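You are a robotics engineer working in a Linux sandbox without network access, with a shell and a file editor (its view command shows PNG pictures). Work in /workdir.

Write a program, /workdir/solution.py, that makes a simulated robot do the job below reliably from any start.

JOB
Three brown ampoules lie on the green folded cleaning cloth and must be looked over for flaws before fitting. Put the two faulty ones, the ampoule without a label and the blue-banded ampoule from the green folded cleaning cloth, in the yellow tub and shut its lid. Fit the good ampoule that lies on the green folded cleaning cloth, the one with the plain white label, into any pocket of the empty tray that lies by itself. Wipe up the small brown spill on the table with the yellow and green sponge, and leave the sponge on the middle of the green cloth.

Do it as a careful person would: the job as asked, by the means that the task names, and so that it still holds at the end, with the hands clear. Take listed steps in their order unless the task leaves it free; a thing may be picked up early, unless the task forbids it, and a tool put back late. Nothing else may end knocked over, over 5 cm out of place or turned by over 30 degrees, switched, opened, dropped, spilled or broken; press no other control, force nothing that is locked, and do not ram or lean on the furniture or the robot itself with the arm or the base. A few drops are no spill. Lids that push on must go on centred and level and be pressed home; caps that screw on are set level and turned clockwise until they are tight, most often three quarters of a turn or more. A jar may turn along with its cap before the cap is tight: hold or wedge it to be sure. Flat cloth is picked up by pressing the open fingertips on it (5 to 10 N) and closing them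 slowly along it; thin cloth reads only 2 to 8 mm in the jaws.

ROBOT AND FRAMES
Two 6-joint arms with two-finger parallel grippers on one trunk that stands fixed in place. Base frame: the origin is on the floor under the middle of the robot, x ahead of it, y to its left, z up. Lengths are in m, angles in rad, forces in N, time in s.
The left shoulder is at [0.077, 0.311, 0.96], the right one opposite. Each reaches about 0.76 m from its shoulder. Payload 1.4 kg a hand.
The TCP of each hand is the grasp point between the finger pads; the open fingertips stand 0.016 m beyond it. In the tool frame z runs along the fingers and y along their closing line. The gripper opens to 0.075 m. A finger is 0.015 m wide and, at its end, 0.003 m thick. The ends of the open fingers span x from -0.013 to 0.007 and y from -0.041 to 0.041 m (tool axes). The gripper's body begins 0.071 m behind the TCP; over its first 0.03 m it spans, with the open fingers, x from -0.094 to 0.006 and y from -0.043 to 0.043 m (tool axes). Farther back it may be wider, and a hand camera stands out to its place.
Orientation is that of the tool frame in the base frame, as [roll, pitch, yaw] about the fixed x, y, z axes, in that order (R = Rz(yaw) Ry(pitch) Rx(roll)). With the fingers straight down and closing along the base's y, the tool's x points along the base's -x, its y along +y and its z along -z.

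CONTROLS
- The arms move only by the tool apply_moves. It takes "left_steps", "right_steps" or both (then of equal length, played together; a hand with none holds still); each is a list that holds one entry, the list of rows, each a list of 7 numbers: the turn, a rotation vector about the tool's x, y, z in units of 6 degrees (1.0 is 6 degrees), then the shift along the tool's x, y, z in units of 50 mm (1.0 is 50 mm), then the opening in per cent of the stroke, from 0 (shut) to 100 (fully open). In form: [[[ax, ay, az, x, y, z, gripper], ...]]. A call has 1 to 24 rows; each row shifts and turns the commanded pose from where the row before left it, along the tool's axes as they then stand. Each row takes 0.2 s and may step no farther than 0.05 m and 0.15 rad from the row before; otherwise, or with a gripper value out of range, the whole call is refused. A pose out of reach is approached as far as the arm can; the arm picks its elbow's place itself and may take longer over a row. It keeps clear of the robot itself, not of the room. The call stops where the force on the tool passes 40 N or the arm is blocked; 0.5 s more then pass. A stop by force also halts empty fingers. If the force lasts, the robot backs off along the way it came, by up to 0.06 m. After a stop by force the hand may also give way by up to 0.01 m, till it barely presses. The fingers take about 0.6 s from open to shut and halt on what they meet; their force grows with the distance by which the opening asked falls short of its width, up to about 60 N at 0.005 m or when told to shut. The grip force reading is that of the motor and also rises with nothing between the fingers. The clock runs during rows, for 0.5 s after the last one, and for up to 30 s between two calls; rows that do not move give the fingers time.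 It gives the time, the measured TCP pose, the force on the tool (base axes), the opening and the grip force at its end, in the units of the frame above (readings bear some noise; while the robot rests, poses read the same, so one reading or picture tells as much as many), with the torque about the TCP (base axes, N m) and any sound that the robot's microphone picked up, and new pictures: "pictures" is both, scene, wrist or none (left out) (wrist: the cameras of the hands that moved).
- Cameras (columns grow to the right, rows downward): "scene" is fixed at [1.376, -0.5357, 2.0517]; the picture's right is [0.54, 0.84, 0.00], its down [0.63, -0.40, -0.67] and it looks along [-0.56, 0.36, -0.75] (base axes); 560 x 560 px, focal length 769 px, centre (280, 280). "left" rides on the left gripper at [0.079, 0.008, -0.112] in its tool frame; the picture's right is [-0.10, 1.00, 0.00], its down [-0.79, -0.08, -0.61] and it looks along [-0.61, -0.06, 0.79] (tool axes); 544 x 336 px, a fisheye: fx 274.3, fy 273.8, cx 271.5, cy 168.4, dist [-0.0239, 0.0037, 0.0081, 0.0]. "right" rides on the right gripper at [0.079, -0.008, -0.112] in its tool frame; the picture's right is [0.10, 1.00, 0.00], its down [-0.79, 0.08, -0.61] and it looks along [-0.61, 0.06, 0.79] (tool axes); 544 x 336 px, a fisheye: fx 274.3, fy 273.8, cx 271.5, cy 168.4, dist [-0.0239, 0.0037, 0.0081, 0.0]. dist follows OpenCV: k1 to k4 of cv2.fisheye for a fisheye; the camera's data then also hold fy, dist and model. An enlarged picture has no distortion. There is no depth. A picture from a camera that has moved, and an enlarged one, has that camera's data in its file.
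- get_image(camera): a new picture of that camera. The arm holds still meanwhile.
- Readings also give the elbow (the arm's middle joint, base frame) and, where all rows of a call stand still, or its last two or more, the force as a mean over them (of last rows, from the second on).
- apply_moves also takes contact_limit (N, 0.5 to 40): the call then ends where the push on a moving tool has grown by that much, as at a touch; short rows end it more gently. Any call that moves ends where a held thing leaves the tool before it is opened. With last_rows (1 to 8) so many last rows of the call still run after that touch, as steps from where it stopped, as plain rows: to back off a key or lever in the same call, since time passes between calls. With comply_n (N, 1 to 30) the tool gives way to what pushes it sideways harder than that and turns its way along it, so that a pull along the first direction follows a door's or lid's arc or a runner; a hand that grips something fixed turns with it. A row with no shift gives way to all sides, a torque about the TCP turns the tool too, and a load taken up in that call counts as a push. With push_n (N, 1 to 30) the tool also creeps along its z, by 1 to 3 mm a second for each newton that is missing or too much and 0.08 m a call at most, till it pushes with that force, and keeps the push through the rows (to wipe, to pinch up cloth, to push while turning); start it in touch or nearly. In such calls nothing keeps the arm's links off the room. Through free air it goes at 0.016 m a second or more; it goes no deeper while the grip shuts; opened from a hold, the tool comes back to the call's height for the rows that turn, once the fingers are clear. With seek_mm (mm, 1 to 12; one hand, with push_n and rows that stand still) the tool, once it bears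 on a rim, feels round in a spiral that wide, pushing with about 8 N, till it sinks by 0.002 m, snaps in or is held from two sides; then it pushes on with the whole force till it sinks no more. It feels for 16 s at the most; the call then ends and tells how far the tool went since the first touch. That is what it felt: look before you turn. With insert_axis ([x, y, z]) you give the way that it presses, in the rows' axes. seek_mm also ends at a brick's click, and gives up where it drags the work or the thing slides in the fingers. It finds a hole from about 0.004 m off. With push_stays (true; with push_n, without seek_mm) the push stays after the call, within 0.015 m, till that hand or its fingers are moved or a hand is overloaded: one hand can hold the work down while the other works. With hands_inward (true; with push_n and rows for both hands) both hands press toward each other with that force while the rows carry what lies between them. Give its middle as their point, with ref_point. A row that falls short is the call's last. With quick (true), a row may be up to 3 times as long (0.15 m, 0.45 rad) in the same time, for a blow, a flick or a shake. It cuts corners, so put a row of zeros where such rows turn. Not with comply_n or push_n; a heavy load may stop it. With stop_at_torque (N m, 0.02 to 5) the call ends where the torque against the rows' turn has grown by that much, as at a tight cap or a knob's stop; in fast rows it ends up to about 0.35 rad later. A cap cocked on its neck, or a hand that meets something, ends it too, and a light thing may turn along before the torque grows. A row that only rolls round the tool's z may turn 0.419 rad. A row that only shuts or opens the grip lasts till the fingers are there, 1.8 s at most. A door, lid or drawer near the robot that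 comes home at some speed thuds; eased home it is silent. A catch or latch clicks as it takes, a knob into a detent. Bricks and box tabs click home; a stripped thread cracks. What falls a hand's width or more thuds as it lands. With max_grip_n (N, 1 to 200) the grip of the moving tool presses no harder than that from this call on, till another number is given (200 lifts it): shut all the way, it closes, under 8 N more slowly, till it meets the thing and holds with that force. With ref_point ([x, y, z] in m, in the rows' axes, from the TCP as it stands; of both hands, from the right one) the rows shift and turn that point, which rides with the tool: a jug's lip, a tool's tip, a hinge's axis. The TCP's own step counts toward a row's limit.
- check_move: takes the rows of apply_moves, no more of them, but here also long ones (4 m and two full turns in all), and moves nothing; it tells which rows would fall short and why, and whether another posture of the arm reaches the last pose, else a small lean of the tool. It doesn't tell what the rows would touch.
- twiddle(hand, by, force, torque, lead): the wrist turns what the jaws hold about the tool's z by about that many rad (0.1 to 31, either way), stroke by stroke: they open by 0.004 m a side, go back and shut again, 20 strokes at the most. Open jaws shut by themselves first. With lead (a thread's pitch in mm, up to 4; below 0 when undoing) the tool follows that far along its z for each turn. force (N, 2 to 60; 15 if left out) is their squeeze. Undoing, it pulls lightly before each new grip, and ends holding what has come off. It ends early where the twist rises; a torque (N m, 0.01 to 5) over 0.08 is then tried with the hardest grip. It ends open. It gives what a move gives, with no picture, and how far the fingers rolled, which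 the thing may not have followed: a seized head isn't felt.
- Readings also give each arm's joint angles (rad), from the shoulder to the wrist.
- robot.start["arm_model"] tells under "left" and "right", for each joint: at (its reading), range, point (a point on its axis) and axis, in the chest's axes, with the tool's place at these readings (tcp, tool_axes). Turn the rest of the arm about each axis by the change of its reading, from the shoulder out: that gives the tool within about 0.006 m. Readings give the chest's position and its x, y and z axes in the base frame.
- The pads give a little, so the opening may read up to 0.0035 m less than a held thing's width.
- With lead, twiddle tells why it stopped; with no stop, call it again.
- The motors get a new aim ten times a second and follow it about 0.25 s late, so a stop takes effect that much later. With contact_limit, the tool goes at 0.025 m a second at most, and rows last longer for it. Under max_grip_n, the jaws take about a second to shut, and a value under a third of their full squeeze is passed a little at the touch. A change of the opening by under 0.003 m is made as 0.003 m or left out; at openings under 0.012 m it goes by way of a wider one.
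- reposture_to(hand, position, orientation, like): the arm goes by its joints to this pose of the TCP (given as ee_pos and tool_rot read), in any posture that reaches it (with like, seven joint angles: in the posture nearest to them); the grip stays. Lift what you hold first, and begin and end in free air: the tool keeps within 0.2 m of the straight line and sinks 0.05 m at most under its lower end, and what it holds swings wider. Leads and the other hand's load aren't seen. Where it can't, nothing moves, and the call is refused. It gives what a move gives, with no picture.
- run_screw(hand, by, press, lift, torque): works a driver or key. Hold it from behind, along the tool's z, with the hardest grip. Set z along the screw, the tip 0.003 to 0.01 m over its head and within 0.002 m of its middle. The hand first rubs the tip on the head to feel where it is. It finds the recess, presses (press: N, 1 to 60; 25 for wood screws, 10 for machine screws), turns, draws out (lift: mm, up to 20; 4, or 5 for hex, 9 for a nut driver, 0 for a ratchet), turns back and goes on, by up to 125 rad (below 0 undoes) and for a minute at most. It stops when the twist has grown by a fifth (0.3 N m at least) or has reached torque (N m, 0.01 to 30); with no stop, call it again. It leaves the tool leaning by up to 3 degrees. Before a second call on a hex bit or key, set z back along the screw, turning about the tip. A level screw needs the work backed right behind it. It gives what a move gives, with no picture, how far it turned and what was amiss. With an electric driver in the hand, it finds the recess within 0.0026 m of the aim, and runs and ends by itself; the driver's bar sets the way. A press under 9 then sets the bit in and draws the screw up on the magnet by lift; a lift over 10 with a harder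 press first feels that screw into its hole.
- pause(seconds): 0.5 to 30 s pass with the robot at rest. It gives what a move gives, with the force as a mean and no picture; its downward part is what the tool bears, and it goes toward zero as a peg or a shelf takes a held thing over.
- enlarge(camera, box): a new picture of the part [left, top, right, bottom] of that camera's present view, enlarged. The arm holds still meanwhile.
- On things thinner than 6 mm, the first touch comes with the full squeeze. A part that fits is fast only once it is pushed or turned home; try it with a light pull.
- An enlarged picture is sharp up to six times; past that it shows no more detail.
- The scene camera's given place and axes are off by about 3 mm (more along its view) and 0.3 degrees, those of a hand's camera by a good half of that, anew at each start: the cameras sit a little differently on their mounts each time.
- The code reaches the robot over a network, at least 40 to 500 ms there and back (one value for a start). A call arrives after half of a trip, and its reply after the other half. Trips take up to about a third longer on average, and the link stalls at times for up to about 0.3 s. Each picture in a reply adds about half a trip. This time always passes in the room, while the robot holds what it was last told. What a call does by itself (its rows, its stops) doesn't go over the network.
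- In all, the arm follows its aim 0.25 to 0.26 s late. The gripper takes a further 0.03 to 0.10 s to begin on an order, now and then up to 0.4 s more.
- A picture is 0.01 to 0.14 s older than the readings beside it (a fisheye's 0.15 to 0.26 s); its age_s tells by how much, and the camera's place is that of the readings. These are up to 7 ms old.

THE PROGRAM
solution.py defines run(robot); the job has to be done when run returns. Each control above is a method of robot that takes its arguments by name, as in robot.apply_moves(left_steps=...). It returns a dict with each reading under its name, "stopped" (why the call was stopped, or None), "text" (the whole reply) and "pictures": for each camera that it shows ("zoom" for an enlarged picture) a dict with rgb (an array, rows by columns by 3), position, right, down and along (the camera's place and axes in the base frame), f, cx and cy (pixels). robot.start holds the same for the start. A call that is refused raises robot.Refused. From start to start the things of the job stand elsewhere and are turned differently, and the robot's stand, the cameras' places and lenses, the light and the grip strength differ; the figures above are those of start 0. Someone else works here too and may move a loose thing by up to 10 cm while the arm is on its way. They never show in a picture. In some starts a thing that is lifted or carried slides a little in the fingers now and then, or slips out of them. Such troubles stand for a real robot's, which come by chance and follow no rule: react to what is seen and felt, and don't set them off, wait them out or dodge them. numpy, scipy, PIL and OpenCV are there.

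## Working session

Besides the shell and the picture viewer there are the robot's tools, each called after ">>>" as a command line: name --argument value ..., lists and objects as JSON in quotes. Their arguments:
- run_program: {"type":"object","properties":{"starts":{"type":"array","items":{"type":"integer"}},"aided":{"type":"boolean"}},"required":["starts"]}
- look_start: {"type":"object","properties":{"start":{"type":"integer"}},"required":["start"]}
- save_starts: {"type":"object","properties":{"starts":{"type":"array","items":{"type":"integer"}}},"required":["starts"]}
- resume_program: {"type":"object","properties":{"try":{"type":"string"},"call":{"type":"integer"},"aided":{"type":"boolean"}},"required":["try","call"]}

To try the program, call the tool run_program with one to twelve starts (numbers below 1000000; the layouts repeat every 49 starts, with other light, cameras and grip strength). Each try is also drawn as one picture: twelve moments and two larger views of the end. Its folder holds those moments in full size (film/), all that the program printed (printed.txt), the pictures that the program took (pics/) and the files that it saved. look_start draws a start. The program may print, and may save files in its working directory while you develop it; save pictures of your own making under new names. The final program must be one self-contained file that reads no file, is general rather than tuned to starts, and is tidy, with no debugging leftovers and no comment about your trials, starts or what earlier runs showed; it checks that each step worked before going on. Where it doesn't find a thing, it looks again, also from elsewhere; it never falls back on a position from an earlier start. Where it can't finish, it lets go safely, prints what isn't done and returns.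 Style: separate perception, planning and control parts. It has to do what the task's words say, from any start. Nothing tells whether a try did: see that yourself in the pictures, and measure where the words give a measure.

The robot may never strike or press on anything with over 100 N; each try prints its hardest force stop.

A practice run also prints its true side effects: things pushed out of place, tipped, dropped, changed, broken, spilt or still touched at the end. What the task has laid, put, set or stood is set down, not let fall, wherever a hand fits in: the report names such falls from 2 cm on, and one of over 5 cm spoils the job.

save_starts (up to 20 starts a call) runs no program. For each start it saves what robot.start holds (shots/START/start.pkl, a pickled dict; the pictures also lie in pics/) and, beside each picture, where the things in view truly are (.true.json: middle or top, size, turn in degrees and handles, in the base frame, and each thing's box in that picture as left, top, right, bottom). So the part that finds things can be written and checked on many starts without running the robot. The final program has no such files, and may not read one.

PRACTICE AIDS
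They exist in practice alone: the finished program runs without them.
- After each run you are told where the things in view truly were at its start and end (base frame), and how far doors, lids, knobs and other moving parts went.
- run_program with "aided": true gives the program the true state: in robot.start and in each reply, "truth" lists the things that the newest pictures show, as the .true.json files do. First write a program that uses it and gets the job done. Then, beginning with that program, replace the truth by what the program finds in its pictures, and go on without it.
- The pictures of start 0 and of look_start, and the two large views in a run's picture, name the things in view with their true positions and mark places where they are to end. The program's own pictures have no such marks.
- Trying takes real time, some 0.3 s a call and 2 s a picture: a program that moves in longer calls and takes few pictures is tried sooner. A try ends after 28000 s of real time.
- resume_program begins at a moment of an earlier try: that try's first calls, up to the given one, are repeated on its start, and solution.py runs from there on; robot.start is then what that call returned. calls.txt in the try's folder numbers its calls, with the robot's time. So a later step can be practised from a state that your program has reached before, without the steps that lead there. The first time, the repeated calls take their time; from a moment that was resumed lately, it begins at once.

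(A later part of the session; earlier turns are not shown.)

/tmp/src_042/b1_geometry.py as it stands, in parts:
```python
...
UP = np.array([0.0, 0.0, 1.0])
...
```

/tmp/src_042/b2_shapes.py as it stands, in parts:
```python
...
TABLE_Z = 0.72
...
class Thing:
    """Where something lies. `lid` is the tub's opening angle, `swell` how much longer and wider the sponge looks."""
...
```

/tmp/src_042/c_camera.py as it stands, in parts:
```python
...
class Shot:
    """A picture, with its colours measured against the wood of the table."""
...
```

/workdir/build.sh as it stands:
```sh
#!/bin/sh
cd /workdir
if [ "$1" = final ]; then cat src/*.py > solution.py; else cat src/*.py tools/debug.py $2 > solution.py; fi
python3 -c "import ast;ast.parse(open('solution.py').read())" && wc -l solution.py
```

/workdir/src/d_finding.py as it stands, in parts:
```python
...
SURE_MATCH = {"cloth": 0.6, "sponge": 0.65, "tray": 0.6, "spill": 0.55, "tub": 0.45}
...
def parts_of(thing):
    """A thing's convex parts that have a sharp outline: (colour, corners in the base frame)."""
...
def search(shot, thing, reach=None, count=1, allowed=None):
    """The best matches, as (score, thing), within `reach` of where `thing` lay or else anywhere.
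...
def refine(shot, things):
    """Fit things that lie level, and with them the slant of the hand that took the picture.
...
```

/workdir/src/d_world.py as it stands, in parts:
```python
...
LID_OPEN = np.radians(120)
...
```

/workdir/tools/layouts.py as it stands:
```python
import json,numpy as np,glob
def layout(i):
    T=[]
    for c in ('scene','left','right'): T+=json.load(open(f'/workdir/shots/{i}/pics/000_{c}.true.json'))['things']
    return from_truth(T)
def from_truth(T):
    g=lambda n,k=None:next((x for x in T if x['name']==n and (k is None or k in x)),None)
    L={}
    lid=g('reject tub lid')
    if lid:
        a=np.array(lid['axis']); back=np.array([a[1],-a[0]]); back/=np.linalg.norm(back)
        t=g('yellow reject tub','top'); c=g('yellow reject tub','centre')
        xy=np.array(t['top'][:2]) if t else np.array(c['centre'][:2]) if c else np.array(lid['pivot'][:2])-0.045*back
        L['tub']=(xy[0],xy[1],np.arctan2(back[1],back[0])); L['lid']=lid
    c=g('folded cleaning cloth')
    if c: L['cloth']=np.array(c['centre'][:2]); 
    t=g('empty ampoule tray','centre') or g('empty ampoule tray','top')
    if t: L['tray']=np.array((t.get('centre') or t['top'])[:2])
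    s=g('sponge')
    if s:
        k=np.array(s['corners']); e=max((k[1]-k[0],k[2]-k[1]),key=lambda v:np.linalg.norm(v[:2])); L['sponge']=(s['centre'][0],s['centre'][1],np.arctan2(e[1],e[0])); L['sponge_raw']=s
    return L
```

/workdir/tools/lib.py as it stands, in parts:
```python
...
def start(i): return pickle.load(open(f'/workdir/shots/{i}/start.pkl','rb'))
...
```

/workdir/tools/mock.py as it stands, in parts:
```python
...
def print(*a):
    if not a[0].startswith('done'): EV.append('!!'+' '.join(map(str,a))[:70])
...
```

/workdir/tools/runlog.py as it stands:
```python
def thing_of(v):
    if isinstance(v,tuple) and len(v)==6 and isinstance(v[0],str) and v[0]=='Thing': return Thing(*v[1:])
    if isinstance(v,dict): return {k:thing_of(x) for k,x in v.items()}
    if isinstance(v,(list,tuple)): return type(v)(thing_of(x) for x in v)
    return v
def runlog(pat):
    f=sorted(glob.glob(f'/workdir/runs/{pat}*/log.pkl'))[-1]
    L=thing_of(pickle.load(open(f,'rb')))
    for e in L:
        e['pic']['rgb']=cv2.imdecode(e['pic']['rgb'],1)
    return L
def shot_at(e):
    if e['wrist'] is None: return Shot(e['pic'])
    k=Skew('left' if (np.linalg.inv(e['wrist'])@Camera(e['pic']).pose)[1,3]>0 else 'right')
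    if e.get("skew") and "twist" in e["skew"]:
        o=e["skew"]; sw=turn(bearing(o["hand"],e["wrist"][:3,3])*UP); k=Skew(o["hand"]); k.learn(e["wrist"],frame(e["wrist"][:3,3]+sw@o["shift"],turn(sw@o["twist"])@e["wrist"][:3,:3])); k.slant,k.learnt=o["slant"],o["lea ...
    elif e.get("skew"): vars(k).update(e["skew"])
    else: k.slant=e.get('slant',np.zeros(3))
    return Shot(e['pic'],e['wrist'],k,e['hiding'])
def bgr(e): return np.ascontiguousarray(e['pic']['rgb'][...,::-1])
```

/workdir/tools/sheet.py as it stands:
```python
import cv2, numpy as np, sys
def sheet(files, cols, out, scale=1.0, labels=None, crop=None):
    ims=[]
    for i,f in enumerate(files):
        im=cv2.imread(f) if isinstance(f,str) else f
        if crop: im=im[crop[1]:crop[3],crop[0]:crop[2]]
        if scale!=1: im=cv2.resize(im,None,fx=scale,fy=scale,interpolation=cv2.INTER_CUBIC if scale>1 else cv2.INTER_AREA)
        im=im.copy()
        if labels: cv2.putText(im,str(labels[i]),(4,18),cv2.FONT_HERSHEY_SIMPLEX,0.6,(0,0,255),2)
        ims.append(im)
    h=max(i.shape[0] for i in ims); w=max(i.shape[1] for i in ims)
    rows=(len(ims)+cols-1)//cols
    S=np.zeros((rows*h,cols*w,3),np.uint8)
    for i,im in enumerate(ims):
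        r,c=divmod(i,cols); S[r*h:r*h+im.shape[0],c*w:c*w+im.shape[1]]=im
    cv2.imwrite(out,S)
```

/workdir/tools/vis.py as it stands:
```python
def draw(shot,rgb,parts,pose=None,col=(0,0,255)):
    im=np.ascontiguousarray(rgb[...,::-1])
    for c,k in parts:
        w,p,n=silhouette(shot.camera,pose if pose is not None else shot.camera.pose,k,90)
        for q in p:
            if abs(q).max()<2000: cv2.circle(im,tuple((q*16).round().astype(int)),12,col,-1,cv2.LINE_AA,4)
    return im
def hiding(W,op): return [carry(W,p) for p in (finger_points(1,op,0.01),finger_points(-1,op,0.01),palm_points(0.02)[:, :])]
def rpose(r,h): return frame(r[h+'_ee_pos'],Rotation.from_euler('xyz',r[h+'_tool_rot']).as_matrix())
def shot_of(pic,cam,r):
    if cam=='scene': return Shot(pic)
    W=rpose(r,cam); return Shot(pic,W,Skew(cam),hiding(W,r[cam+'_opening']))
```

View /workdir/runs/042_start147029/film.png

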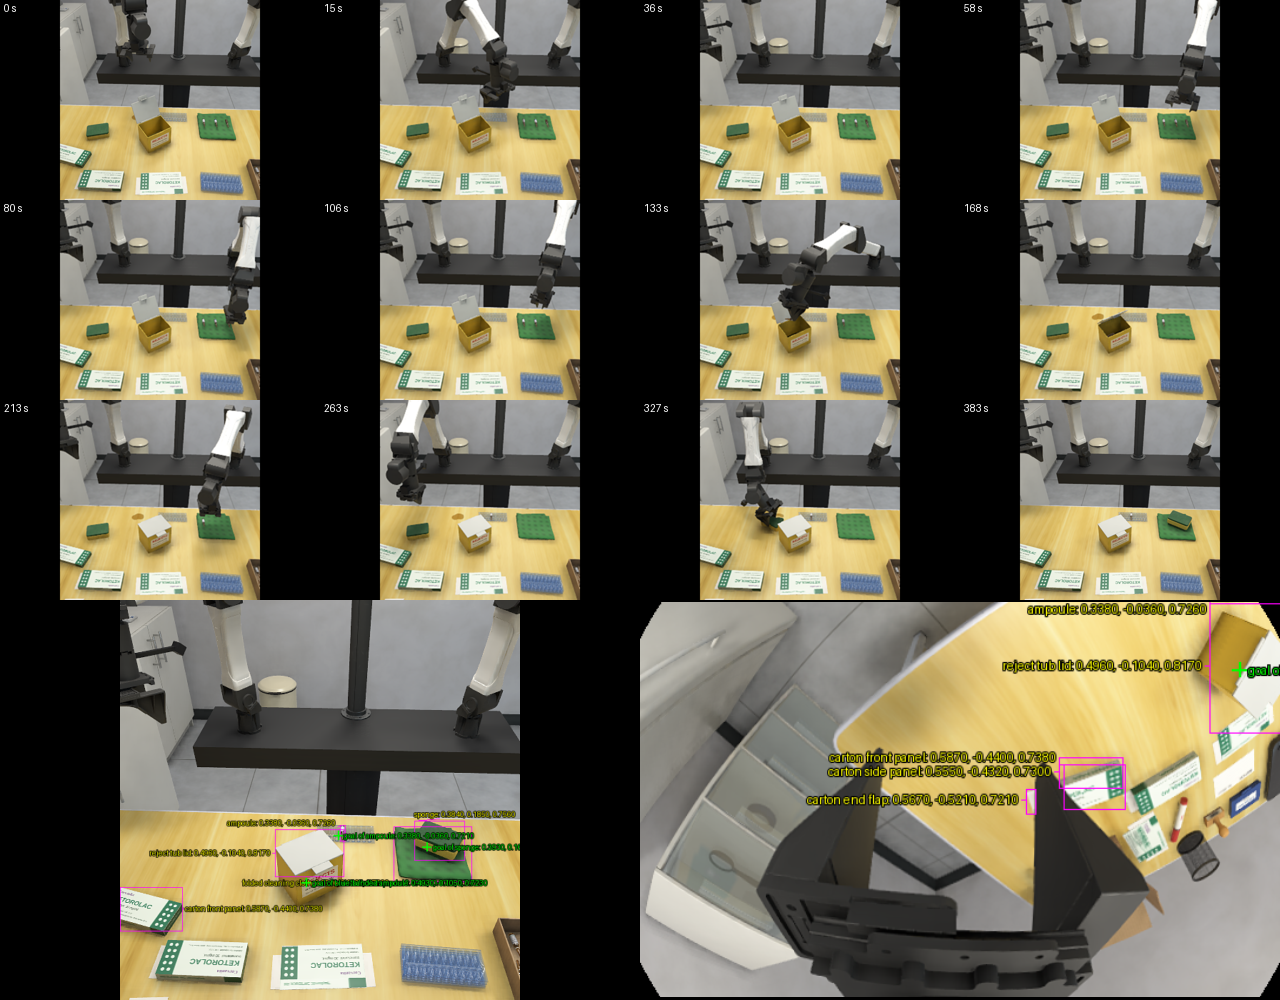

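```bash
cd /workdir && cat > /tmp/fp.py <<'E'
exec(open('/workdir/tools/lib.py').read())
import os,sys,collections
cases=[]
def gen():
    for i in range(49): yield f'shot{i}',i,Shot(start(i)['pictures']['scene'])
    for d in sorted(glob.glob('runs/*_start*')):
        if not os.path.exists(d+'/log.pkl') or int(d[5:8])<29 or d[5:8] in('033','036','035','034'): continue
        n=int(d.split('start')[1])
        L=runlog(d[5:]+'/../'+d[5:])
        if not L or L[0]['tag']!='take_stock': continue
        for i,e in enumerate(L[:12]):
            if e['pic'].get('model')=='fisheye' and (e['tag']=='survey' or i in(1,8)) or i==0: yield d[5:]+f'#{i}',n%49,shot_at(e)
R=collections.defaultdict(list)
for k,(name,n,s) in enumerate(gen()):
    if k%2!=int(sys.argv[1]): continue
    T=layout(n)
    for kind in('cloth','tub','tray','sponge'):
        if kind not in T: continue
        p=np.array(T[kind][:2])
        far=lambda places:(np.linalg.norm(places-p,axis=-1)>0.11)&((np.abs(places-T['cloth'])>0.1).any(-1) if kind=='sponge' and 'cloth' in T else True)
        sc,t=search(s,Thing(kind,TABLE_Z*UP,lid=LID_OPEN),None,1,far)[0]
        q=None
        if sc>SURE_MATCH[kind] and parts_of(t):
            sh=refine(s,[t])[1][0]; q=round(float(max(sh.mean(),sh[0])),2)
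        R[kind].append((round(float(sc),2),q,name,(t.position[:2]*1000).round().tolist()))
for kind,v in R.items(): print(kind,SURE_MATCH[kind],len(v),sorted(v,key=lambda r:-r[0])[:4])
E
(python3 /tmp/fp.py 0 > /tmp/fp0.txt &  python3 /tmp/fp.py 1 > /tmp/fp1.txt; wait); cat /tmp/fp0.txt /tmp/fp1.txt
```

```text
cloth 0.6 106 [(0.27, None, '041_start115438#2', [611.0, -378.0]), (0.24, None, '032_start723451#1', [569.0, -324.0]), (0.24, None, '037_start28133#2', [389.0, 126.0]), (0.23, None, '029_start594400#8', [383.0, -375.0])]
tub 0.45 106 [(0.77, 0.15, '029_start445491#1', [677.0, -38.0]), (0.71, 0.16, '041_start147011#8', [767.0, -11.0]), (0.67, 0.09, '029_start147656#1', [785.0, -86.0]), (0.64, 0.16, '029_start197275#8', [632.0, -134.0])]
tray 0.6 106 [(0.65, 0.31, '041_start147028#0', [473.0, -120.0]), (0.61, 0.27, '041_start135582#0', [515.0, -15.0]), (0.61, 0.42, '042_start196041#0', [452.0, -153.0]), (0.6, 0.4, '042_start196025#0', [500.0, -153.0])]
sponge 0.65 106 [(0.58, None, '029_start644034#2', [353.0, 118.0]), (0.58, None, '037_start28133#2', [389.0, 157.0]), (0.56, None, 'shot32', [602.0, -290.0]), (0.54, None, '041_start135582#8', [647.0, -305.0])]
cloth 0.6 105 [(0.33, None, '042_start196025#2', [437.0, 123.0]), (0.23, None, '042_start196030#8', [368.0, -381.0]), (0.22, None, '041_start115438#8', [578.0, -453.0]), (0.21, None, '041_start108722#2', [449.0, 330.0])]
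tub 0.45 105 [(0.77, 0.33, '029_start346211#8', [755.0, -59.0]), (0.77, 0.22, '032_start712345#1', [680.0, -44.0]), (0.77, 0.3, '037_start48281#1', [719.0, -50.0]), (0.77, 0.18, '042_start196016#8', [731.0, -59.0])]
tray 0.6 105 [(0.7, 0.25, '037_start81863#0', [539.0, -66.0]), (0.64, 0.47, '041_start122153#2', [602.0, 174.0]), (0.63, 0.18, '037_start41566#0', [365.0, -237.0]), (0.6, 0.24, 'shot5', [416.0, -192.0])]
sponge 0.65 105 [(0.78, 0.45, '042_start196025#2', [422.0, 118.0]), (0.6, None, '041_start95292#1', [476.0, 58.0]), (0.6, None, '042_start95292#1', [476.0, 61.0]), (0.56, None, '037_start21417#1', [380.0, 118.0])]
```

```bash
cd /workdir && awk 'length>120' src/*.py; python3 tools/mock.py "range(28,32)" 2>&1 | grep '!!\|Error' | head; ./build.sh dev && python3 -m pyflakes solution.py 2>/dev/null | head
```

```text
2114 solution.py
```

>>> run_program --starts '[196030,245029,245013,245014,245039,245012,245021,245041,245023,245017,245037,245009]'

```text
start 196030: the program ran to its end; ended at 353 s after 219 calls; force stops 0; side effects: none; picture: runs/043_start196030/film.png
truly, at the start (base frame, m): unlabelled ampoule middle [0.396, 0.22, 0.745], turned -90.0 degrees; yellow reject tub top [0.463, -0.189, 0.723], turned 90.0 degrees; blue-banded ampoule middle [0.396, 0.17, 0.745], turned -90.0 degrees; reject tub lid middle [0.393, -0.189, 0.856], turned to 120.2 degrees (shut 0.0, open 125.0); ampoule middle [0.396, 0.115, 0.745], turned -90.0 degrees; empty ampoule tray top [0.34, -0.03, 0.721], turned -90.0 degrees; sponge middle [0.422, -0.356, 0.736]; folded cleaning cloth middle [0.39, 0.17, 0.73], turned -90.0 degrees; yellow reject tub middle [0.464, -0.189, 0.767], turned 90.0 degrees; empty ampoule tray middle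 [0.34, -0.03, 0.723], turned -90.0 degrees; long carton flap middle [0.546, 0.628, 0.874], turned to 128.0 degrees (shut 0.0, open 170.0); short carton flap middle [0.414, 0.791, 0.824], turned to 3.9 degrees (shut 0.0, open 170.0); ampoule middle [0.508, 0.715, 0.782], turned -106.0 degrees; ampoule middle [0.617, 0.366, 0.73], turned 4.0 degrees
truly, at the end (base frame, m): yellow reject tub top [0.463, -0.189, 0.723], turned 90.0 degrees; reject tub lid middle [0.467, -0.189, 0.817], turned to -0.0 degrees (shut 0.0, open 125.0); ampoule middle [0.341, -0.038, 0.726], turned 90.0 degrees; empty ampoule tray top [0.34, -0.031, 0.721], turned -90.0 degrees; sponge middle [0.399, 0.174, 0.756]; folded cleaning cloth middle [0.392, 0.168, 0.73], turned -91.0 degrees; carton side panel middle [0.555, -0.432, 0.73], turned to 1.2 degrees (shut 86.0, open 0.0); yellow reject tub middle [0.464, -0.189, 0.767], turned 90.0 degrees; carton end flap middle [0.567, -0.521, 0.721], turned to 90.0 degrees (shut 0.0, open 92.0); carton front panel middle [0.587, -0.44, 0.738], turned to 1.2 degrees (shut 86.0, open 0.0); open medicine carton middle [0.587, -0.44, 0.72], turned 76.0 degrees
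truly, parts that move: reject tub lid turns from 0 (shut) to 125 (open) degrees: 120.2 at the start, -0 to 120.2 on the way, -0 at the end; long carton flap turns from 0 (shut) to 170 (open) degrees: 128 at the start, 128 to 140 on the way, 140 at the end; short carton flap turns from 0 (shut) to 170 (open) degrees: 3.9 at the start, 3.9 to 3.9 on the way, 3.9 at the end; carton side panel turns from 86 (shut) to 0 (open) degrees: 1.2 at the start, 1.2 to 86 on the way, 1.2 at the end; carton end flap turns from 0 (shut) to 92 (open) degrees: 90 at the start, 0 to 90 on the way, 90 at the end; carton front panel turns from 86 (shut) to 0 (open) degrees: 1.2 at the start, 1.2 to 86 on the way, 1.2 at the end; carton side panel turns from 86 (shut) to 0 (open) degrees: 1.2 at the start, 1.2 to 1.2 on the way, 1.2 at the end; carton end flap turns from 0 (shut) to 92 (open) degrees: 0 at the start, 0 to 0 on the way, 0 at the end
done: find the things
done: put the ampoule without a label in the tub
done: put the blue-banded ampoule in the tub
done: shut the tub's lid
done: fit the good ampoule into the tray
done: wipe up the spill
done: leave the sponge on the middle of the cloth
done: clear the hands

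start 245029: the program ran to its end; ended at 339 s after 239 calls; force stops 0; side effects: none; picture: runs/043_start245029/film.png
truly, at the start (base frame, m): unlabelled ampoule middle [0.396, 0.22, 0.745], turned -90.0 degrees; blue-banded ampoule middle [0.396, 0.17, 0.745], turned -90.0 degrees; reject tub lid middle [0.435, -0.145, 0.856], turned to 120.2 degrees (shut 0.0, open 125.0); ampoule middle [0.396, 0.115, 0.745], turned -90.0 degrees; empty ampoule tray top [0.34, -0.03, 0.721], turned -90.0 degrees; sponge middle [0.46, -0.362, 0.736]; folded cleaning cloth middle [0.39, 0.17, 0.73], turned -90.0 degrees; empty ampoule tray middle [0.34, -0.03, 0.723], turned -90.0 degrees; yellow reject tub middle [0.494, -0.106, 0.767], turned 124.0 degrees
truly, at the end (base frame, m): yellow reject tub top [0.493, -0.106, 0.723], turned 124.0 degrees; reject tub lid middle [0.496, -0.104, 0.817], turned to -0.0 degrees (shut 0.0, open 125.0); ampoule middle [0.341, -0.036, 0.726], turned 91.0 degrees; empty ampoule tray top [0.34, -0.03, 0.721], turned -90.0 degrees; sponge middle [0.39, 0.18, 0.756]; folded cleaning cloth middle [0.391, 0.168, 0.73], turned -90.0 degrees; carton side panel middle [0.555, -0.432, 0.73], turned to 1.2 degrees (shut 86.0, open 0.0); carton front panel middle [0.587, -0.44, 0.738], turned to 1.2 degrees (shut 86.0, open 0.0)
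truly, parts that move: reject tub lid turns from 0 (shut) to 125 (open) degrees: 120.2 at the start, -0 to 120.2 on the way, -0 at the end; long carton flap turns from 0 (shut) to 170 (open) degrees: 128 at the start, 128 to 140 on the way, 140 at the end; short carton flap turns from 0 (shut) to 170 (open) degrees: 3.9 at the start, 3.9 to 3.9 on the way, 3.9 at the end; carton side panel turns from 86 (shut) to 0 (open) degrees: 1.2 at the start, 1.2 to 86 on the way, 1.2 at the end; carton end flap turns from 0 (shut) to 92 (open) degrees: 90 at the start, 90 to 90 on the way, 90 at the end; carton front panel turns from 86 (shut) to 0 (open) degrees: 1.2 at the start, 1.2 to 86 on the way, 1.2 at the end; carton end flap turns from 0 (shut) to 92 (open) degrees: 0 at the start, 0 to 0 on the way, 0 at the end; carton side panel turns from 86 (shut) to 0 (open) degrees: 1.2 at the start, 1.2 to 1.2 on the way, 1.2 at the end
done: find the things
done: put the ampoule without a label in the tub
done: put the blue-banded ampoule in the tub
done: shut the tub's lid
done: fit the good ampoule into the tray
done: wipe up the spill
done: leave the sponge on the middle of the cloth
done: clear the hands

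start 245013: the program ran to its end; ended at 371 s after 247 calls; force stops 0; side effects: none; picture: runs/043_start245013/film.png
truly, at the start (base frame, m): unlabelled ampoule middle [0.396, 0.22, 0.745], turned -90.0 degrees; yellow reject tub top [0.585, -0.04, 0.723], turned -84.0 degrees; blue-banded ampoule middle [0.396, 0.17, 0.745], turned -90.0 degrees; reject tub lid middle [0.655, -0.032, 0.856], turned to 120.2 degrees (shut 0.0, open 125.0); ampoule middle [0.396, 0.115, 0.745], turned -90.0 degrees; empty ampoule tray top [0.34, -0.03, 0.721], turned -90.0 degrees; sponge middle [0.548, -0.211, 0.736]; folded cleaning cloth middle [0.39, 0.17, 0.73], turned -90.0 degrees; empty ampoule tray middle [0.34, -0.03, 0.723], turned -90.0 degrees; long carton flap middle [0.546, 0.628, 0.874], turned to 128.0 degrees (shut 0.0, open 170.0); yellow reject tub middle [0.584, -0.04, 0.767], turned -84.0 degrees; short carton flap middle [0.414, 0.791, 0.824], turned to 3.9 degrees (shut 0.0, open 170.0)
truly, at the end (base frame, m): yellow reject tub top [0.583, -0.045, 0.723], turned -85.0 degrees; reject tub lid middle [0.58, -0.045, 0.817], turned to -0.0 degrees (shut 0.0, open 125.0); ampoule middle [0.339, -0.035, 0.726], turned 90.0 degrees; empty ampoule tray top [0.34, -0.029, 0.721], turned -90.0 degrees; sponge middle [0.396, 0.164, 0.756]; folded cleaning cloth middle [0.391, 0.165, 0.73], turned -90.0 degrees; long carton flap middle [0.546, 0.628, 0.874], turned to 128.0 degrees (shut 0.0, open 170.0); short carton flap middle [0.414, 0.791, 0.824], turned to 3.9 degrees (shut 0.0, open 170.0); carton side panel middle [0.555, -0.432, 0.73], turned to 1.2 degrees (shut 86.0, open 0.0); carton front panel middle [0.587, -0.44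, 0.738], turned to 1.2 degrees (shut 86.0, open 0.0)
truly, parts that move: reject tub lid turns from 0 (shut) to 125 (open) degrees: 120.2 at the start, -0 to 120.3 on the way, -0 at the end; long carton flap turns from 0 (shut) to 170 (open) degrees: 128 at the start, 128 to 128 on the way, 128 at the end; short carton flap turns from 0 (shut) to 170 (open) degrees: 3.9 at the start, 3.9 to 3.9 on the way, 3.9 at the end; carton side panel turns from 86 (shut) to 0 (open) degrees: 1.2 at the start, 1.2 to 86 on the way, 1.2 at the end; carton end flap turns from 0 (shut) to 92 (open) degrees: 90 at the start, 0 to 90 on the way, 0 at the end; carton front panel turns from 86 (shut) to 0 (open) degrees: 1.2 at the start, 1.2 to 86 on the way, 1.2 at the end; carton side panel turns from 86 (shut) to 0 (open) degrees: 86 at the start, 86 to 86 on the way, 86 at the end; carton side panel turns from 86 (shut) to 0 (open) degrees: 1.2 at the start, 1.2 to 1.2 on the way, 1.2 at the end
done: find the things
done: put the ampoule without a label in the tub
done: put the blue-banded ampoule in the tub
done: shut the tub's lid
done: fit the good ampoule into the tray
done: wipe up the spill
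done: leave the sponge on the middle of the cloth
done: clear the hands

start 245014: the program ran to its end; ended at 385 s after 229 calls; force stops 0; side effects: none; picture: runs/043_start245014/film.png
truly, at the start (base frame, m): unlabelled ampoule middle [0.396, 0.17, 0.745], turned -90.0 degrees; yellow reject tub top [0.497, -0.166, 0.723], turned 170.0 degrees; blue-banded ampoule middle [0.396, 0.12, 0.745], turned -90.0 degrees; reject tub lid middle [0.485, -0.235, 0.856], turned to 120.2 degrees (shut 0.0, open 125.0); ampoule middle [0.396, 0.065, 0.745], turned -90.0 degrees; empty ampoule tray top [0.34, -0.08, 0.721], turned -90.0 degrees; sponge middle [0.497, -0.281, 0.736]; folded cleaning cloth middle [0.39, 0.12, 0.73], turned -90.0 degrees; yellow reject tub middle [0.497, -0.165, 0.767], turned 170.0 degrees; long carton flap middle [0.546, 0.578, 0.874], turned to 128.0 degrees (shut 0.0, open 170.0); empty ampoule tray middle [0.34, -0.08, 0.723], turned -90.0 degrees; short carton flap middle [0.414, 0.741, 0.824], turned to 3.9 degrees (shut 0.0, open 170.0); ampoule middle [0.528, 0.65, 0.778], turned -103.0 degrees; ampoule middle [0.508, 0.665, 0.782], turned -106.0 degrees; ampoule middle [0.532, 0.682, 0.777], turned 121.0 degrees; ampoule middle [0.508, 0.728, 0.784], turned 27.0 degrees
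truly, at the end (base frame, m): reject tub lid middle [0.498, -0.163, 0.817], turned to -0.0 degrees (shut 0.0, open 125.0); ampoule middle [0.339, -0.086, 0.726], turned -90.0 degrees; empty ampoule tray top [0.34, -0.079, 0.721], turned -90.0 degrees; sponge middle [0.39, 0.119, 0.756]; folded cleaning cloth middle [0.391, 0.117, 0.73], turned -91.0 degrees; carton side panel middle [0.555, -0.482, 0.73], turned to 1.2 degrees (shut 86.0, open 0.0); carton front panel middle [0.587, -0.49, 0.738], turned to 1.2 degrees (shut 86.0, open 0.0); carton end flap middle [0.567, -0.571, 0.721], turned to 90.0 degrees (shut 0.0, open 92.0); carton end flap middle [0.605, -0.418, 0.729], turned to 0.0 degrees (shut 0.0, open 92.0)
truly, parts that move: reject tub lid turns from 0 (shut) to 125 (open) degrees: 120.2 at the start, -0 to 120.2 on the way, -0 at the end; long carton flap turns from 0 (shut) to 170 (open) degrees: 128 at the start, 128 to 128 on the way, 128 at the end; short carton flap turns from 0 (shut) to 170 (open) degrees: 3.9 at the start, 3.9 to 3.9 on the way, 3.9 at the end; carton side panel turns from 86 (shut) to 0 (open) degrees: 1.2 at the start, 1.2 to 86 on the way, 1.2 at the end; carton front panel turns from 86 (shut) to 0 (open) degrees: 1.2 at the start, 1.2 to 86 on the way, 1.2 at the end; carton end flap turns from 0 (shut) to 92 (open) degrees: 0 at the start, 0 to 90 on the way, 0 at the end; carton side panel turns from 86 (shut) to 0 (open) degrees: 1.2 at the start, 1.2 to 1.2 on the way, 1.2 at the end; carton side panel turns from 86 (shut) to 0 (open) degrees: 1.2 at the start, 1.2 to 1.2 on the way, 1.2 at the end
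done: find the things
done: put the ampoule without a label in the tub
done: put the blue-banded ampoule in the tub
done: shut the tub's lid
done: fit the good ampoule into the tray
done: wipe up the spill
done: leave the sponge on the middle of the cloth
done: clear the hands

start 245039: the program ran to its end; ended at 327 s after 227 calls; force stops 0; side effects: none; picture: runs/043_start245039/film.png
truly, at the start (base frame, m): unlabelled ampoule middle [0.396, 0.22, 0.745], turned -90.0 degrees; yellow reject tub top [0.547, -0.047, 0.723], turned 89.0 degrees; blue-banded ampoule middle [0.396, 0.17, 0.745], turned -90.0 degrees; reject tub lid middle [0.477, -0.046, 0.856], turned to 120.2 degrees (shut 0.0, open 125.0); ampoule middle [0.396, 0.115, 0.745], turned -90.0 degrees; empty ampoule tray top [0.34, -0.03, 0.721], turned -90.0 degrees; sponge middle [0.455, -0.184, 0.736]; folded cleaning cloth middle [0.39, 0.17, 0.73], turned -90.0 degrees; empty ampoule tray middle [0.34, -0.03, 0.723], turned -90.0 degrees; yellow reject tub middle [0.548, -0.047, 0.767], turned 89.0 degrees
truly, at the end (base frame, m): yellow reject tub top [0.547, -0.047, 0.723], turned 90.0 degrees; reject tub lid middle [0.55, -0.047, 0.817], turned to -0.0 degrees (shut 0.0, open 125.0); ampoule middle [0.338, -0.036, 0.726], turned 90.0 degrees; empty ampoule tray top [0.339, -0.03, 0.721], turned -90.0 degrees; sponge middle [0.381, 0.181, 0.756]; folded cleaning cloth middle [0.39, 0.166, 0.73], turned -91.0 degrees; carton side panel middle [0.555, -0.432, 0.73], turned to 1.2 degrees (shut 86.0, open 0.0); carton end flap middle [0.567, -0.521, 0.721], turned to 90.0 degrees (shut 0.0, open 92.0); carton front panel middle [0.587, -0.44, 0.738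], turned to 1.2 degrees (shut 86.0, open 0.0); carton end flap middle [0.605, -0.368, 0.729], turned to 0.0 degrees (shut 0.0, open 92.0)
truly, parts that move: reject tub lid turns from 0 (shut) to 125 (open) degrees: 120.2 at the start, -0 to 120.2 on the way, -0 at the end; long carton flap turns from 0 (shut) to 170 (open) degrees: 128 at the start, 128 to 128 on the way, 128 at the end; short carton flap turns from 0 (shut) to 170 (open) degrees: 3.9 at the start, 3.9 to 3.9 on the way, 3.9 at the end; carton side panel turns from 86 (shut) to 0 (open) degrees: 1.2 at the start, 1.2 to 86 on the way, 1.2 at the end; carton end flap turns from 0 (shut) to 92 (open) degrees: 90 at the start, 90 to 90 on the way, 90 at the end; carton front panel turns from 86 (shut) to 0 (open) degrees: 1.2 at the start, 1.2 to 86 on the way, 1.2 at the end; carton end flap turns from 0 (shut) to 92 (open) degrees: 0 at the start, 0 to 0 on the way, 0 at the end; carton end flap turns from 0 (shut) to 92 (open) degrees: 90 at the start, 90 to 90 on the way, 90 at the end
done: find the things
done: put the ampoule without a label in the tub
done: put the blue-banded ampoule in the tub
done: shut the tub's lid
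done: fit the good ampoule into the tray
done: wipe up the spill
done: leave the sponge on the middle of the cloth
done: clear the hands

start 245012: the program ran to its end; ended at 315 s after 228 calls; force stops 0; side effects: none; picture: runs/043_start245012/film.png
truly, at the start (base frame, m): unlabelled ampoule middle [0.446, 0.27, 0.745], turned -90.0 degrees; blue-banded ampoule middle [0.446, 0.22, 0.745], turned -90.0 degrees; reject tub lid middle [0.567, 0.068, 0.856], turned to 120.2 degrees (shut 0.0, open 125.0); ampoule middle [0.446, 0.165, 0.745], turned -90.0 degrees; empty ampoule tray top [0.39, 0.02, 0.721], turned -90.0 degrees; sponge middle [0.581, -0.228, 0.736]; folded cleaning cloth middle [0.44, 0.22, 0.73], turned -90.0 degrees; empty ampoule tray middle [0.39, 0.02, 0.723], turned -90.0 degrees; yellow reject tub middle [0.516, 0.018, 0.767], turned -46.0 degrees; long carton flap middle [0.596, 0.678, 0.874], turned to 128.0 degrees (shut 0.0, open 170.0)
truly, at the end (base frame, m): yellow reject tub top [0.517, 0.019, 0.723], turned -46.0 degrees; reject tub lid middle [0.514, 0.016, 0.817], turned to -0.0 degrees (shut 0.0, open 125.0); ampoule middle [0.388, 0.015, 0.726], turned 90.0 degrees; empty ampoule tray top [0.389, 0.021, 0.721], turned -90.0 degrees; sponge middle [0.444, 0.219, 0.756]; folded cleaning cloth middle [0.442, 0.216, 0.73], turned -90.0 degrees; long carton flap middle [0.596, 0.678, 0.874], turned to 128.0 degrees (shut 0.0, open 170.0)
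truly, parts that move: reject tub lid turns from 0 (shut) to 125 (open) degrees: 120.2 at the start, -0 to 120.2 on the way, -0 at the end; long carton flap turns from 0 (shut) to 170 (open) degrees: 128 at the start, 128 to 128 on the way, 128 at the end; carton side panel turns from 86 (shut) to 0 (open) degrees: 1.2 at the start, 1.2 to 1.2 on the way, 1.2 at the end; carton front panel turns from 86 (shut) to 0 (open) degrees: 1.2 at the start, 1.2 to 1.2 on the way, 1.2 at the end; carton end flap turns from 0 (shut) to 92 (open) degrees: 0 at the start, 0 to 0 on the way, 0 at the end; carton end flap turns from 0 (shut) to 92 (open) degrees: 90 at the start, 90 to 90 on the way, 90 at the end; carton side panel turns from 86 (shut) to 0 (open) degrees: 1.2 at the start, 1.2 to 1.2 on the way, 1.2 at the end; carton front panel turns from 86 (shut) to 0 (open) degrees: 1.2 at the start, 1.2 to 1.2 on the way, 1.2 at the end
done: find the things
done: put the ampoule without a label in the tub
done: put the blue-banded ampoule in the tub
done: shut the tub's lid
done: fit the good ampoule into the tray
done: wipe up the spill
done: leave the sponge on the middle of the cloth
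done: clear the hands

start 245021: the program ran to its end; ended at 338 s after 226 calls; force stops 0; side effects: none; picture: runs/043_start245021/film.png
truly, at the start (base frame, m): unlabelled ampoule middle [0.496, 0.22, 0.745], turned -90.0 degrees; blue-banded ampoule middle [0.496, 0.17, 0.745], turned -90.0 degrees; reject tub lid middle [0.553, -0.047, 0.856], turned to 120.2 degrees (shut 0.0, open 125.0); ampoule middle [0.496, 0.115, 0.745], turned -90.0 degrees; empty ampoule tray top [0.44, -0.03, 0.721], turned -90.0 degrees; sponge middle [0.604, -0.175, 0.736]; folded cleaning cloth middle [0.49, 0.17, 0.73], turned -90.0 degrees; empty ampoule tray middle [0.44, -0.03, 0.723], turned -90.0 degrees; long carton flap middle [0.646, 0.628, 0.874], turned to 128.0 degrees (shut 0.0, open 170.0); yellow reject tub middle [0.624, -0.045, 0.767], turned 92.0 degrees
truly, at the end (base frame, m): yellow reject tub top [0.624, -0.045, 0.723], turned 91.0 degrees; reject tub lid middle [0.627, -0.044, 0.817], turned to -0.0 degrees (shut 0.0, open 125.0); ampoule middle [0.44, -0.036, 0.726], turned -89.0 degrees; empty ampoule tray top [0.44, -0.03, 0.721], turned -90.0 degrees; sponge middle [0.492, 0.174, 0.756]; folded cleaning cloth middle [0.491, 0.167, 0.73], turned -91.0 degrees; long carton flap middle [0.646, 0.628, 0.874], turned to 128.0 degrees (shut 0.0, open 170.0)
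truly, parts that move: reject tub lid turns from 0 (shut) to 125 (open) degrees: 120.2 at the start, -0 to 120.2 on the way, -0 at the end; long carton flap turns from 0 (shut) to 170 (open) degrees: 128 at the start, 128 to 128 on the way, 128 at the end; carton side panel turns from 86 (shut) to 0 (open) degrees: 1.2 at the start, 1.2 to 86 on the way, 1.2 at the end; carton end flap turns from 0 (shut) to 92 (open) degrees: 0 at the start, 0 to 90 on the way, 0 at the end; carton front panel turns from 86 (shut) to 0 (open) degrees: 1.2 at the start, 1.2 to 86 on the way, 1.2 at the end; carton side panel turns from 86 (shut) to 0 (open) degrees: 86 at the start, 86 to 86 on the way, 86 at the end; carton end flap turns from 0 (shut) to 92 (open) degrees: 0 at the start, 0 to 0 on the way, 0 at the end; carton side panel turns from 86 (shut) to 0 (open) degrees: 1.2 at the start, 1.2 to 1.2 on the way, 1.2 at the end
done: find the things
done: put the ampoule without a label in the tub
done: put the blue-banded ampoule in the tub
done: shut the tub's lid
done: fit the good ampoule into the tray
done: wipe up the spill
done: leave the sponge on the middle of the cloth
done: clear the hands

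start 245041: the program ran to its end; ended at 394 s after 263 calls; force stops 0; side effects: none; picture: runs/043_start245041/film.png
truly, at the start (base frame, m): unlabelled ampoule middle [0.446, 0.22, 0.745], turned -90.0 degrees; yellow reject tub top [0.602, -0.079, 0.723], turned 57.0 degrees; blue-banded ampoule middle [0.446, 0.17, 0.745], turned -90.0 degrees; reject tub lid middle [0.543, -0.041, 0.856], turned to 120.2 degrees (shut 0.0, open 125.0); ampoule middle [0.446, 0.115, 0.745], turned -90.0 degrees; empty ampoule tray top [0.39, -0.03, 0.721], turned -90.0 degrees; sponge middle [0.616, -0.293, 0.736]; folded cleaning cloth middle [0.44, 0.17, 0.73], turned -90.0 degrees; empty ampoule tray middle [0.39, -0.03, 0.723], turned -90.0 degrees; long carton flap middle [0.596, 0.628, 0.874], turned to 128.0 degrees (shut 0.0, open 170.0); yellow reject tub middle [0.603, -0.08, 0.767], turned 57.0 degrees; short carton flap middle [0.464, 0.791, 0.824], turned to 3.9 degrees (shut 0.0, open 170.0)
truly, at the end (base frame, m): yellow reject tub top [0.603, -0.08, 0.723], turned 57.0 degrees; reject tub lid middle [0.606, -0.082, 0.817], turned to -0.0 degrees (shut 0.0, open 125.0); ampoule middle [0.389, -0.037, 0.726], turned 88.0 degrees; empty ampoule tray top [0.389, -0.03, 0.721], turned -91.0 degrees; sponge middle [0.442, 0.176, 0.756]; folded cleaning cloth middle [0.442, 0.172, 0.73], turned -91.0 degrees; long carton flap middle [0.596, 0.628, 0.874], turned to 128.0 degrees (shut 0.0, open 170.0); carton side panel middle [0.605, -0.432, 0.73], turned to 1.2 degrees (shut 86.0, open 0.0)
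truly, parts that move: reject tub lid turns from 0 (shut) to 125 (open) degrees: 120.2 at the start, -0 to 120.2 on the way, -0 at the end; long carton flap turns from 0 (shut) to 170 (open) degrees: 128 at the start, 128 to 128 on the way, 128 at the end; short carton flap turns from 0 (shut) to 170 (open) degrees: 3.9 at the start, 3.9 to 3.9 on the way, 3.9 at the end; carton side panel turns from 86 (shut) to 0 (open) degrees: 1.2 at the start, 1.2 to 86 on the way, 1.2 at the end; carton front panel turns from 86 (shut) to 0 (open) degrees: 86 at the start, 1.2 to 86 on the way, 1.2 at the end; carton end flap turns from 0 (shut) to 92 (open) degrees: 90 at the start, 90 to 90 on the way, 90 at the end; carton end flap turns from 0 (shut) to 92 (open) degrees: 90 at the start, 90 to 90 on the way, 90 at the end; carton end flap turns from 0 (shut) to 92 (open) degrees: 90 at the start, 0 to 90 on the way, 90 at the end
done: find the things
done: put the ampoule without a label in the tub
done: put the blue-banded ampoule in the tub
done: shut the tub's lid
done: fit the good ampoule into the tray
done: wipe up the spill
done: leave the sponge on the middle of the cloth
done: clear the hands

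start 245023: the program ran to its end; ended at 423 s after 229 calls; force stops 0; side effects: none; picture: runs/043_start245023/film.png
truly, at the start (base frame, m): unlabelled ampoule middle [0.396, 0.22, 0.745], turned -90.0 degrees; yellow reject tub top [0.551, -0.011, 0.723], turned -82.0 degrees; blue-banded ampoule middle [0.396, 0.17, 0.745], turned -90.0 degrees; reject tub lid middle [0.62, -0.001, 0.856], turned to 120.2 degrees (shut 0.0, open 125.0); ampoule middle [0.396, 0.115, 0.745], turned -90.0 degrees; empty ampoule tray top [0.34, -0.03, 0.721], turned -90.0 degrees; sponge middle [0.549, -0.202, 0.736]; folded cleaning cloth middle [0.39, 0.17, 0.73], turned -90.0 degrees; empty ampoule tray middle [0.34, -0.03, 0.723], turned -90.0 degrees; yellow reject tub middle [0.55, -0.011, 0.767], turned -82.0 degrees
truly, at the end (base frame, m): yellow reject tub top [0.549, -0.013, 0.723], turned -81.0 degrees; reject tub lid middle [0.545, -0.013, 0.817], turned to -0.0 degrees (shut 0.0, open 125.0); ampoule middle [0.339, -0.023, 0.726], turned -90.0 degrees; empty ampoule tray top [0.34, -0.029, 0.721], turned -90.0 degrees; sponge middle [0.392, 0.167, 0.756]; folded cleaning cloth middle [0.391, 0.168, 0.73], turned -90.0 degrees; long carton flap middle [0.546, 0.628, 0.874], turned to 128.0 degrees (shut 0.0, open 170.0); carton side panel middle [0.555, -0.432, 0.73], turned to 1.2 degrees (shut 86.0, open 0.0); carton end flap middle [0.567, -0.521, 0.721], turned to 90.0 degrees (shut 0.0, open 92.0); carton front panel middle [0.587, -0.44, 0.738], turned to 1.2 degrees (shut 86.0, open 0.0)
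truly, parts that move: reject tub lid turns from 0 (shut) to 125 (open) degrees: 120.2 at the start, -0 to 120.2 on the way, -0 at the end; long carton flap turns from 0 (shut) to 170 (open) degrees: 128 at the start, 128 to 128 on the way, 128 at the end; short carton flap turns from 0 (shut) to 170 (open) degrees: 3.9 at the start, 3.9 to 3.9 on the way, 3.9 at the end; carton side panel turns from 86 (shut) to 0 (open) degrees: 1.2 at the start, 1.2 to 86 on the way, 1.2 at the end; carton end flap turns from 0 (shut) to 92 (open) degrees: 90 at the start, 0 to 90 on the way, 90 at the end; carton front panel turns from 86 (shut) to 0 (open) degrees: 1.2 at the start, 1.2 to 86 on the way, 1.2 at the end; carton side panel turns from 86 (shut) to 0 (open) degrees: 86 at the start, 86 to 86 on the way, 86 at the end; carton side panel turns from 86 (shut) to 0 (open) degrees: 1.2 at the start, 1.2 to 1.2 on the way, 1.2 at the end
done: find the things
done: put the ampoule without a label in the tub
done: put the blue-banded ampoule in the tub
done: shut the tub's lid
done: fit the good ampoule into the tray
done: wipe up the spill
done: leave the sponge on the middle of the cloth
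done: clear the hands

start 245017: the program ran to its end; ended at 380 s after 227 calls; force stops 0; side effects: none; picture: runs/043_start245017/film.png
truly, at the start (base frame, m): unlabelled ampoule middle [0.396, 0.22, 0.745], turned -90.0 degrees; blue-banded ampoule middle [0.396, 0.17, 0.745], turned -90.0 degrees; reject tub lid middle [0.632, 0.063, 0.856], turned to 120.2 degrees (shut 0.0, open 125.0); ampoule middle [0.396, 0.115, 0.745], turned -90.0 degrees; empty ampoule tray top [0.34, -0.03, 0.721], turned -90.0 degrees; sponge middle [0.45, -0.185, 0.736]; folded cleaning cloth middle [0.39, 0.17, 0.73], turned -90.0 degrees; empty ampoule tray middle [0.34, -0.03, 0.723], turned -90.0 degrees; yellow reject tub middle [0.568, 0.031, 0.767], turned -63.0 degrees
truly, at the end (base frame, m): yellow reject tub top [0.568, 0.031, 0.723], turned -62.0 degrees; reject tub lid middle [0.565, 0.029, 0.817], turned to -0.0 degrees (shut 0.0, open 125.0); ampoule middle [0.339, -0.036, 0.726], turned 89.0 degrees; empty ampoule tray top [0.34, -0.029, 0.721], turned -90.0 degrees; sponge middle [0.396, 0.177, 0.756]; folded cleaning cloth middle [0.394, 0.17, 0.73], turned -90.0 degrees; long carton flap middle [0.546, 0.628, 0.874], turned to 128.0 degrees (shut 0.0, open 170.0); carton side panel middle [0.555, -0.432, 0.73], turned to 1.2 degrees (shut 86.0, open 0.0); carton front panel middle [0.587, -0.44, 0.738], turned to 1.2 degrees (shut 86.0, open 0.0)
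truly, parts that move: reject tub lid turns from 0 (shut) to 125 (open) degrees: 120.2 at the start, -0 to 120.2 on the way, -0 at the end; long carton flap turns from 0 (shut) to 170 (open) degrees: 128 at the start, 128 to 128 on the way, 128 at the end; short carton flap turns from 0 (shut) to 170 (open) degrees: 3.9 at the start, 3.9 to 3.9 on the way, 3.9 at the end; carton side panel turns from 86 (shut) to 0 (open) degrees: 1.2 at the start, 1.2 to 86 on the way, 1.2 at the end; carton front panel turns from 86 (shut) to 0 (open) degrees: 1.2 at the start, 1.2 to 86 on the way, 1.2 at the end; carton end flap turns from 0 (shut) to 92 (open) degrees: 90 at the start, 90 to 90 on the way, 90 at the end; carton end flap turns from 0 (shut) to 92 (open) degrees: 90 at the start, 90 to 90 on the way, 90 at the end; carton end flap turns from 0 (shut) to 92 (open) degrees: 0 at the start, 0 to 0 on the way, 0 at the end
done: find the things
done: put the ampoule without a label in the tub
done: put the blue-banded ampoule in the tub
done: shut the tub's lid
done: fit the good ampoule into the tray
done: wipe up the spill
done: leave the sponge on the middle of the cloth
done: clear the hands

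start 245037: the program ran to its end; ended at 336 s after 228 calls; force stops 0; side effects: none; picture: runs/043_start245037/film.png
truly, at the start (base frame, m): unlabelled ampoule middle [0.446, 0.27, 0.745], turned -90.0 degrees; blue-banded ampoule middle [0.446, 0.22, 0.745], turned -90.0 degrees; reject tub lid middle [0.507, -0.052, 0.856], turned to 120.2 degrees (shut 0.0, open 125.0); ampoule middle [0.446, 0.165, 0.745], turned -90.0 degrees; empty ampoule tray top [0.39, 0.02, 0.721], turned -90.0 degrees; sponge middle [0.617, -0.208, 0.736]; folded cleaning cloth middle [0.44, 0.22, 0.73], turned -90.0 degrees; empty ampoule tray middle [0.39, 0.02, 0.723], turned -90.0 degrees; yellow reject tub middle [0.544, 0.009, 0.767], turned 148.0 degrees; long carton flap middle [0.596, 0.678, 0.874], turned to 128.0 degrees (shut 0.0, open 170.0)
truly, at the end (base frame, m): yellow reject tub top [0.544, 0.008, 0.723], turned 148.0 degrees; reject tub lid middle [0.546, 0.011, 0.817], turned to -0.0 degrees (shut 0.0, open 125.0); ampoule middle [0.39, 0.014, 0.726], turned -89.0 degrees; empty ampoule tray top [0.39, 0.021, 0.721], turned -90.0 degrees; sponge middle [0.447, 0.219, 0.756]; folded cleaning cloth middle [0.44, 0.219, 0.73], turned -90.0 degrees; long carton flap middle [0.596, 0.678, 0.874], turned to 128.0 degrees (shut 0.0, open 170.0)
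truly, parts that move: reject tub lid turns from 0 (shut) to 125 (open) degrees: 120.2 at the start, -0 to 120.2 on the way, -0 at the end; long carton flap turns from 0 (shut) to 170 (open) degrees: 128 at the start, 128 to 128 on the way, 128 at the end; carton side panel turns from 86 (shut) to 0 (open) degrees: 1.2 at the start, 1.2 to 1.2 on the way, 1.2 at the end; carton end flap turns from 0 (shut) to 92 (open) degrees: 0 at the start, 0 to 0 on the way, 0 at the end; carton front panel turns from 86 (shut) to 0 (open) degrees: 1.2 at the start, 1.2 to 1.2 on the way, 1.2 at the end; carton end flap turns from 0 (shut) to 92 (open) degrees: 90 at the start, 90 to 90 on the way, 90 at the end; carton side panel turns from 86 (shut) to 0 (open) degrees: 1.2 at the start, 1.2 to 1.2 on the way, 1.2 at the end; carton front panel turns from 86 (shut) to 0 (open) degrees: 1.2 at the start, 1.2 to 1.2 on the way, 1.2 at the end
done: find the things
done: put the ampoule without a label in the tub
done: put the blue-banded ampoule in the tub
done: shut the tub's lid
done: fit the good ampoule into the tray
done: wipe up the spill
done: leave the sponge on the middle of the cloth
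done: clear the hands

start 245009: the program ran to its end; ended at 396 s after 240 calls; force stops 0; side effects: none; picture: runs/043_start245009/film.png
truly, at the start (base frame, m): unlabelled ampoule middle [0.396, 0.22, 0.745], turned -90.0 degrees; yellow reject tub top [0.574, -0.065, 0.723], turned -95.0 degrees; blue-banded ampoule middle [0.396, 0.17, 0.745], turned -90.0 degrees; reject tub lid middle [0.644, -0.071, 0.856], turned to 120.2 degrees (shut 0.0, open 125.0); ampoule middle [0.396, 0.115, 0.745], turned -90.0 degrees; empty ampoule tray top [0.34, -0.03, 0.721], turned -90.0 degrees; sponge middle [0.592, -0.223, 0.736]; folded cleaning cloth middle [0.39, 0.17, 0.73], turned -90.0 degrees; empty ampoule tray middle [0.34, -0.03, 0.723], turned -90.0 degrees; yellow reject tub middle [0.573, -0.065, 0.767], turned -95.0 degrees
truly, at the end (base frame, m): yellow reject tub top [0.569, -0.059, 0.723], turned -95.0 degrees; reject tub lid middle [0.566, -0.058, 0.817], turned to -0.0 degrees (shut 0.0, open 125.0); ampoule middle [0.339, -0.022, 0.726], turned -90.0 degrees; empty ampoule tray top [0.339, -0.029, 0.721], turned -90.0 degrees; sponge middle [0.396, 0.171, 0.756]; folded cleaning cloth middle [0.391, 0.167, 0.73], turned -90.0 degrees; long carton flap middle [0.546, 0.628, 0.874], turned to 128.0 degrees (shut 0.0, open 170.0); carton side panel middle [0.555, -0.432, 0.73], turned to 1.2 degrees (shut 86.0, open 0.0); carton front panel middle [0.587, -0.44, 0.738], turned to 1.2 degrees (shut 86.0, open 0.0)
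truly, parts that move: reject tub lid turns from 0 (shut) to 125 (open) degrees: 120.2 at the start, -0 to 120.2 on the way, -0 at the end; long carton flap turns from 0 (shut) to 170 (open) degrees: 128 at the start, 128 to 128 on the way, 128 at the end; short carton flap turns from 0 (shut) to 170 (open) degrees: 3.9 at the start, 3.9 to 3.9 on the way, 3.9 at the end; carton side panel turns from 86 (shut) to 0 (open) degrees: 1.2 at the start, 1.2 to 86 on the way, 1.2 at the end; carton end flap turns from 0 (shut) to 92 (open) degrees: 90 at the start, 0 to 90 on the way, 90 at the end; carton front panel turns from 86 (shut) to 0 (open) degrees: 1.2 at the start, 1.2 to 86 on the way, 1.2 at the end; carton side panel turns from 86 (shut) to 0 (open) degrees: 86 at the start, 86 to 86 on the way, 86 at the end; carton side panel turns from 86 (shut) to 0 (open) degrees: 1.2 at the start, 1.2 to 1.2 on the way, 1.2 at the end
done: find the things
done: put the ampoule without a label in the tub
done: put the blue-banded ampoule in the tub
done: shut the tub's lid
done: fit the good ampoule into the tray
done: wipe up the spill
done: leave the sponge on the middle of the cloth
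done: clear the hands
```

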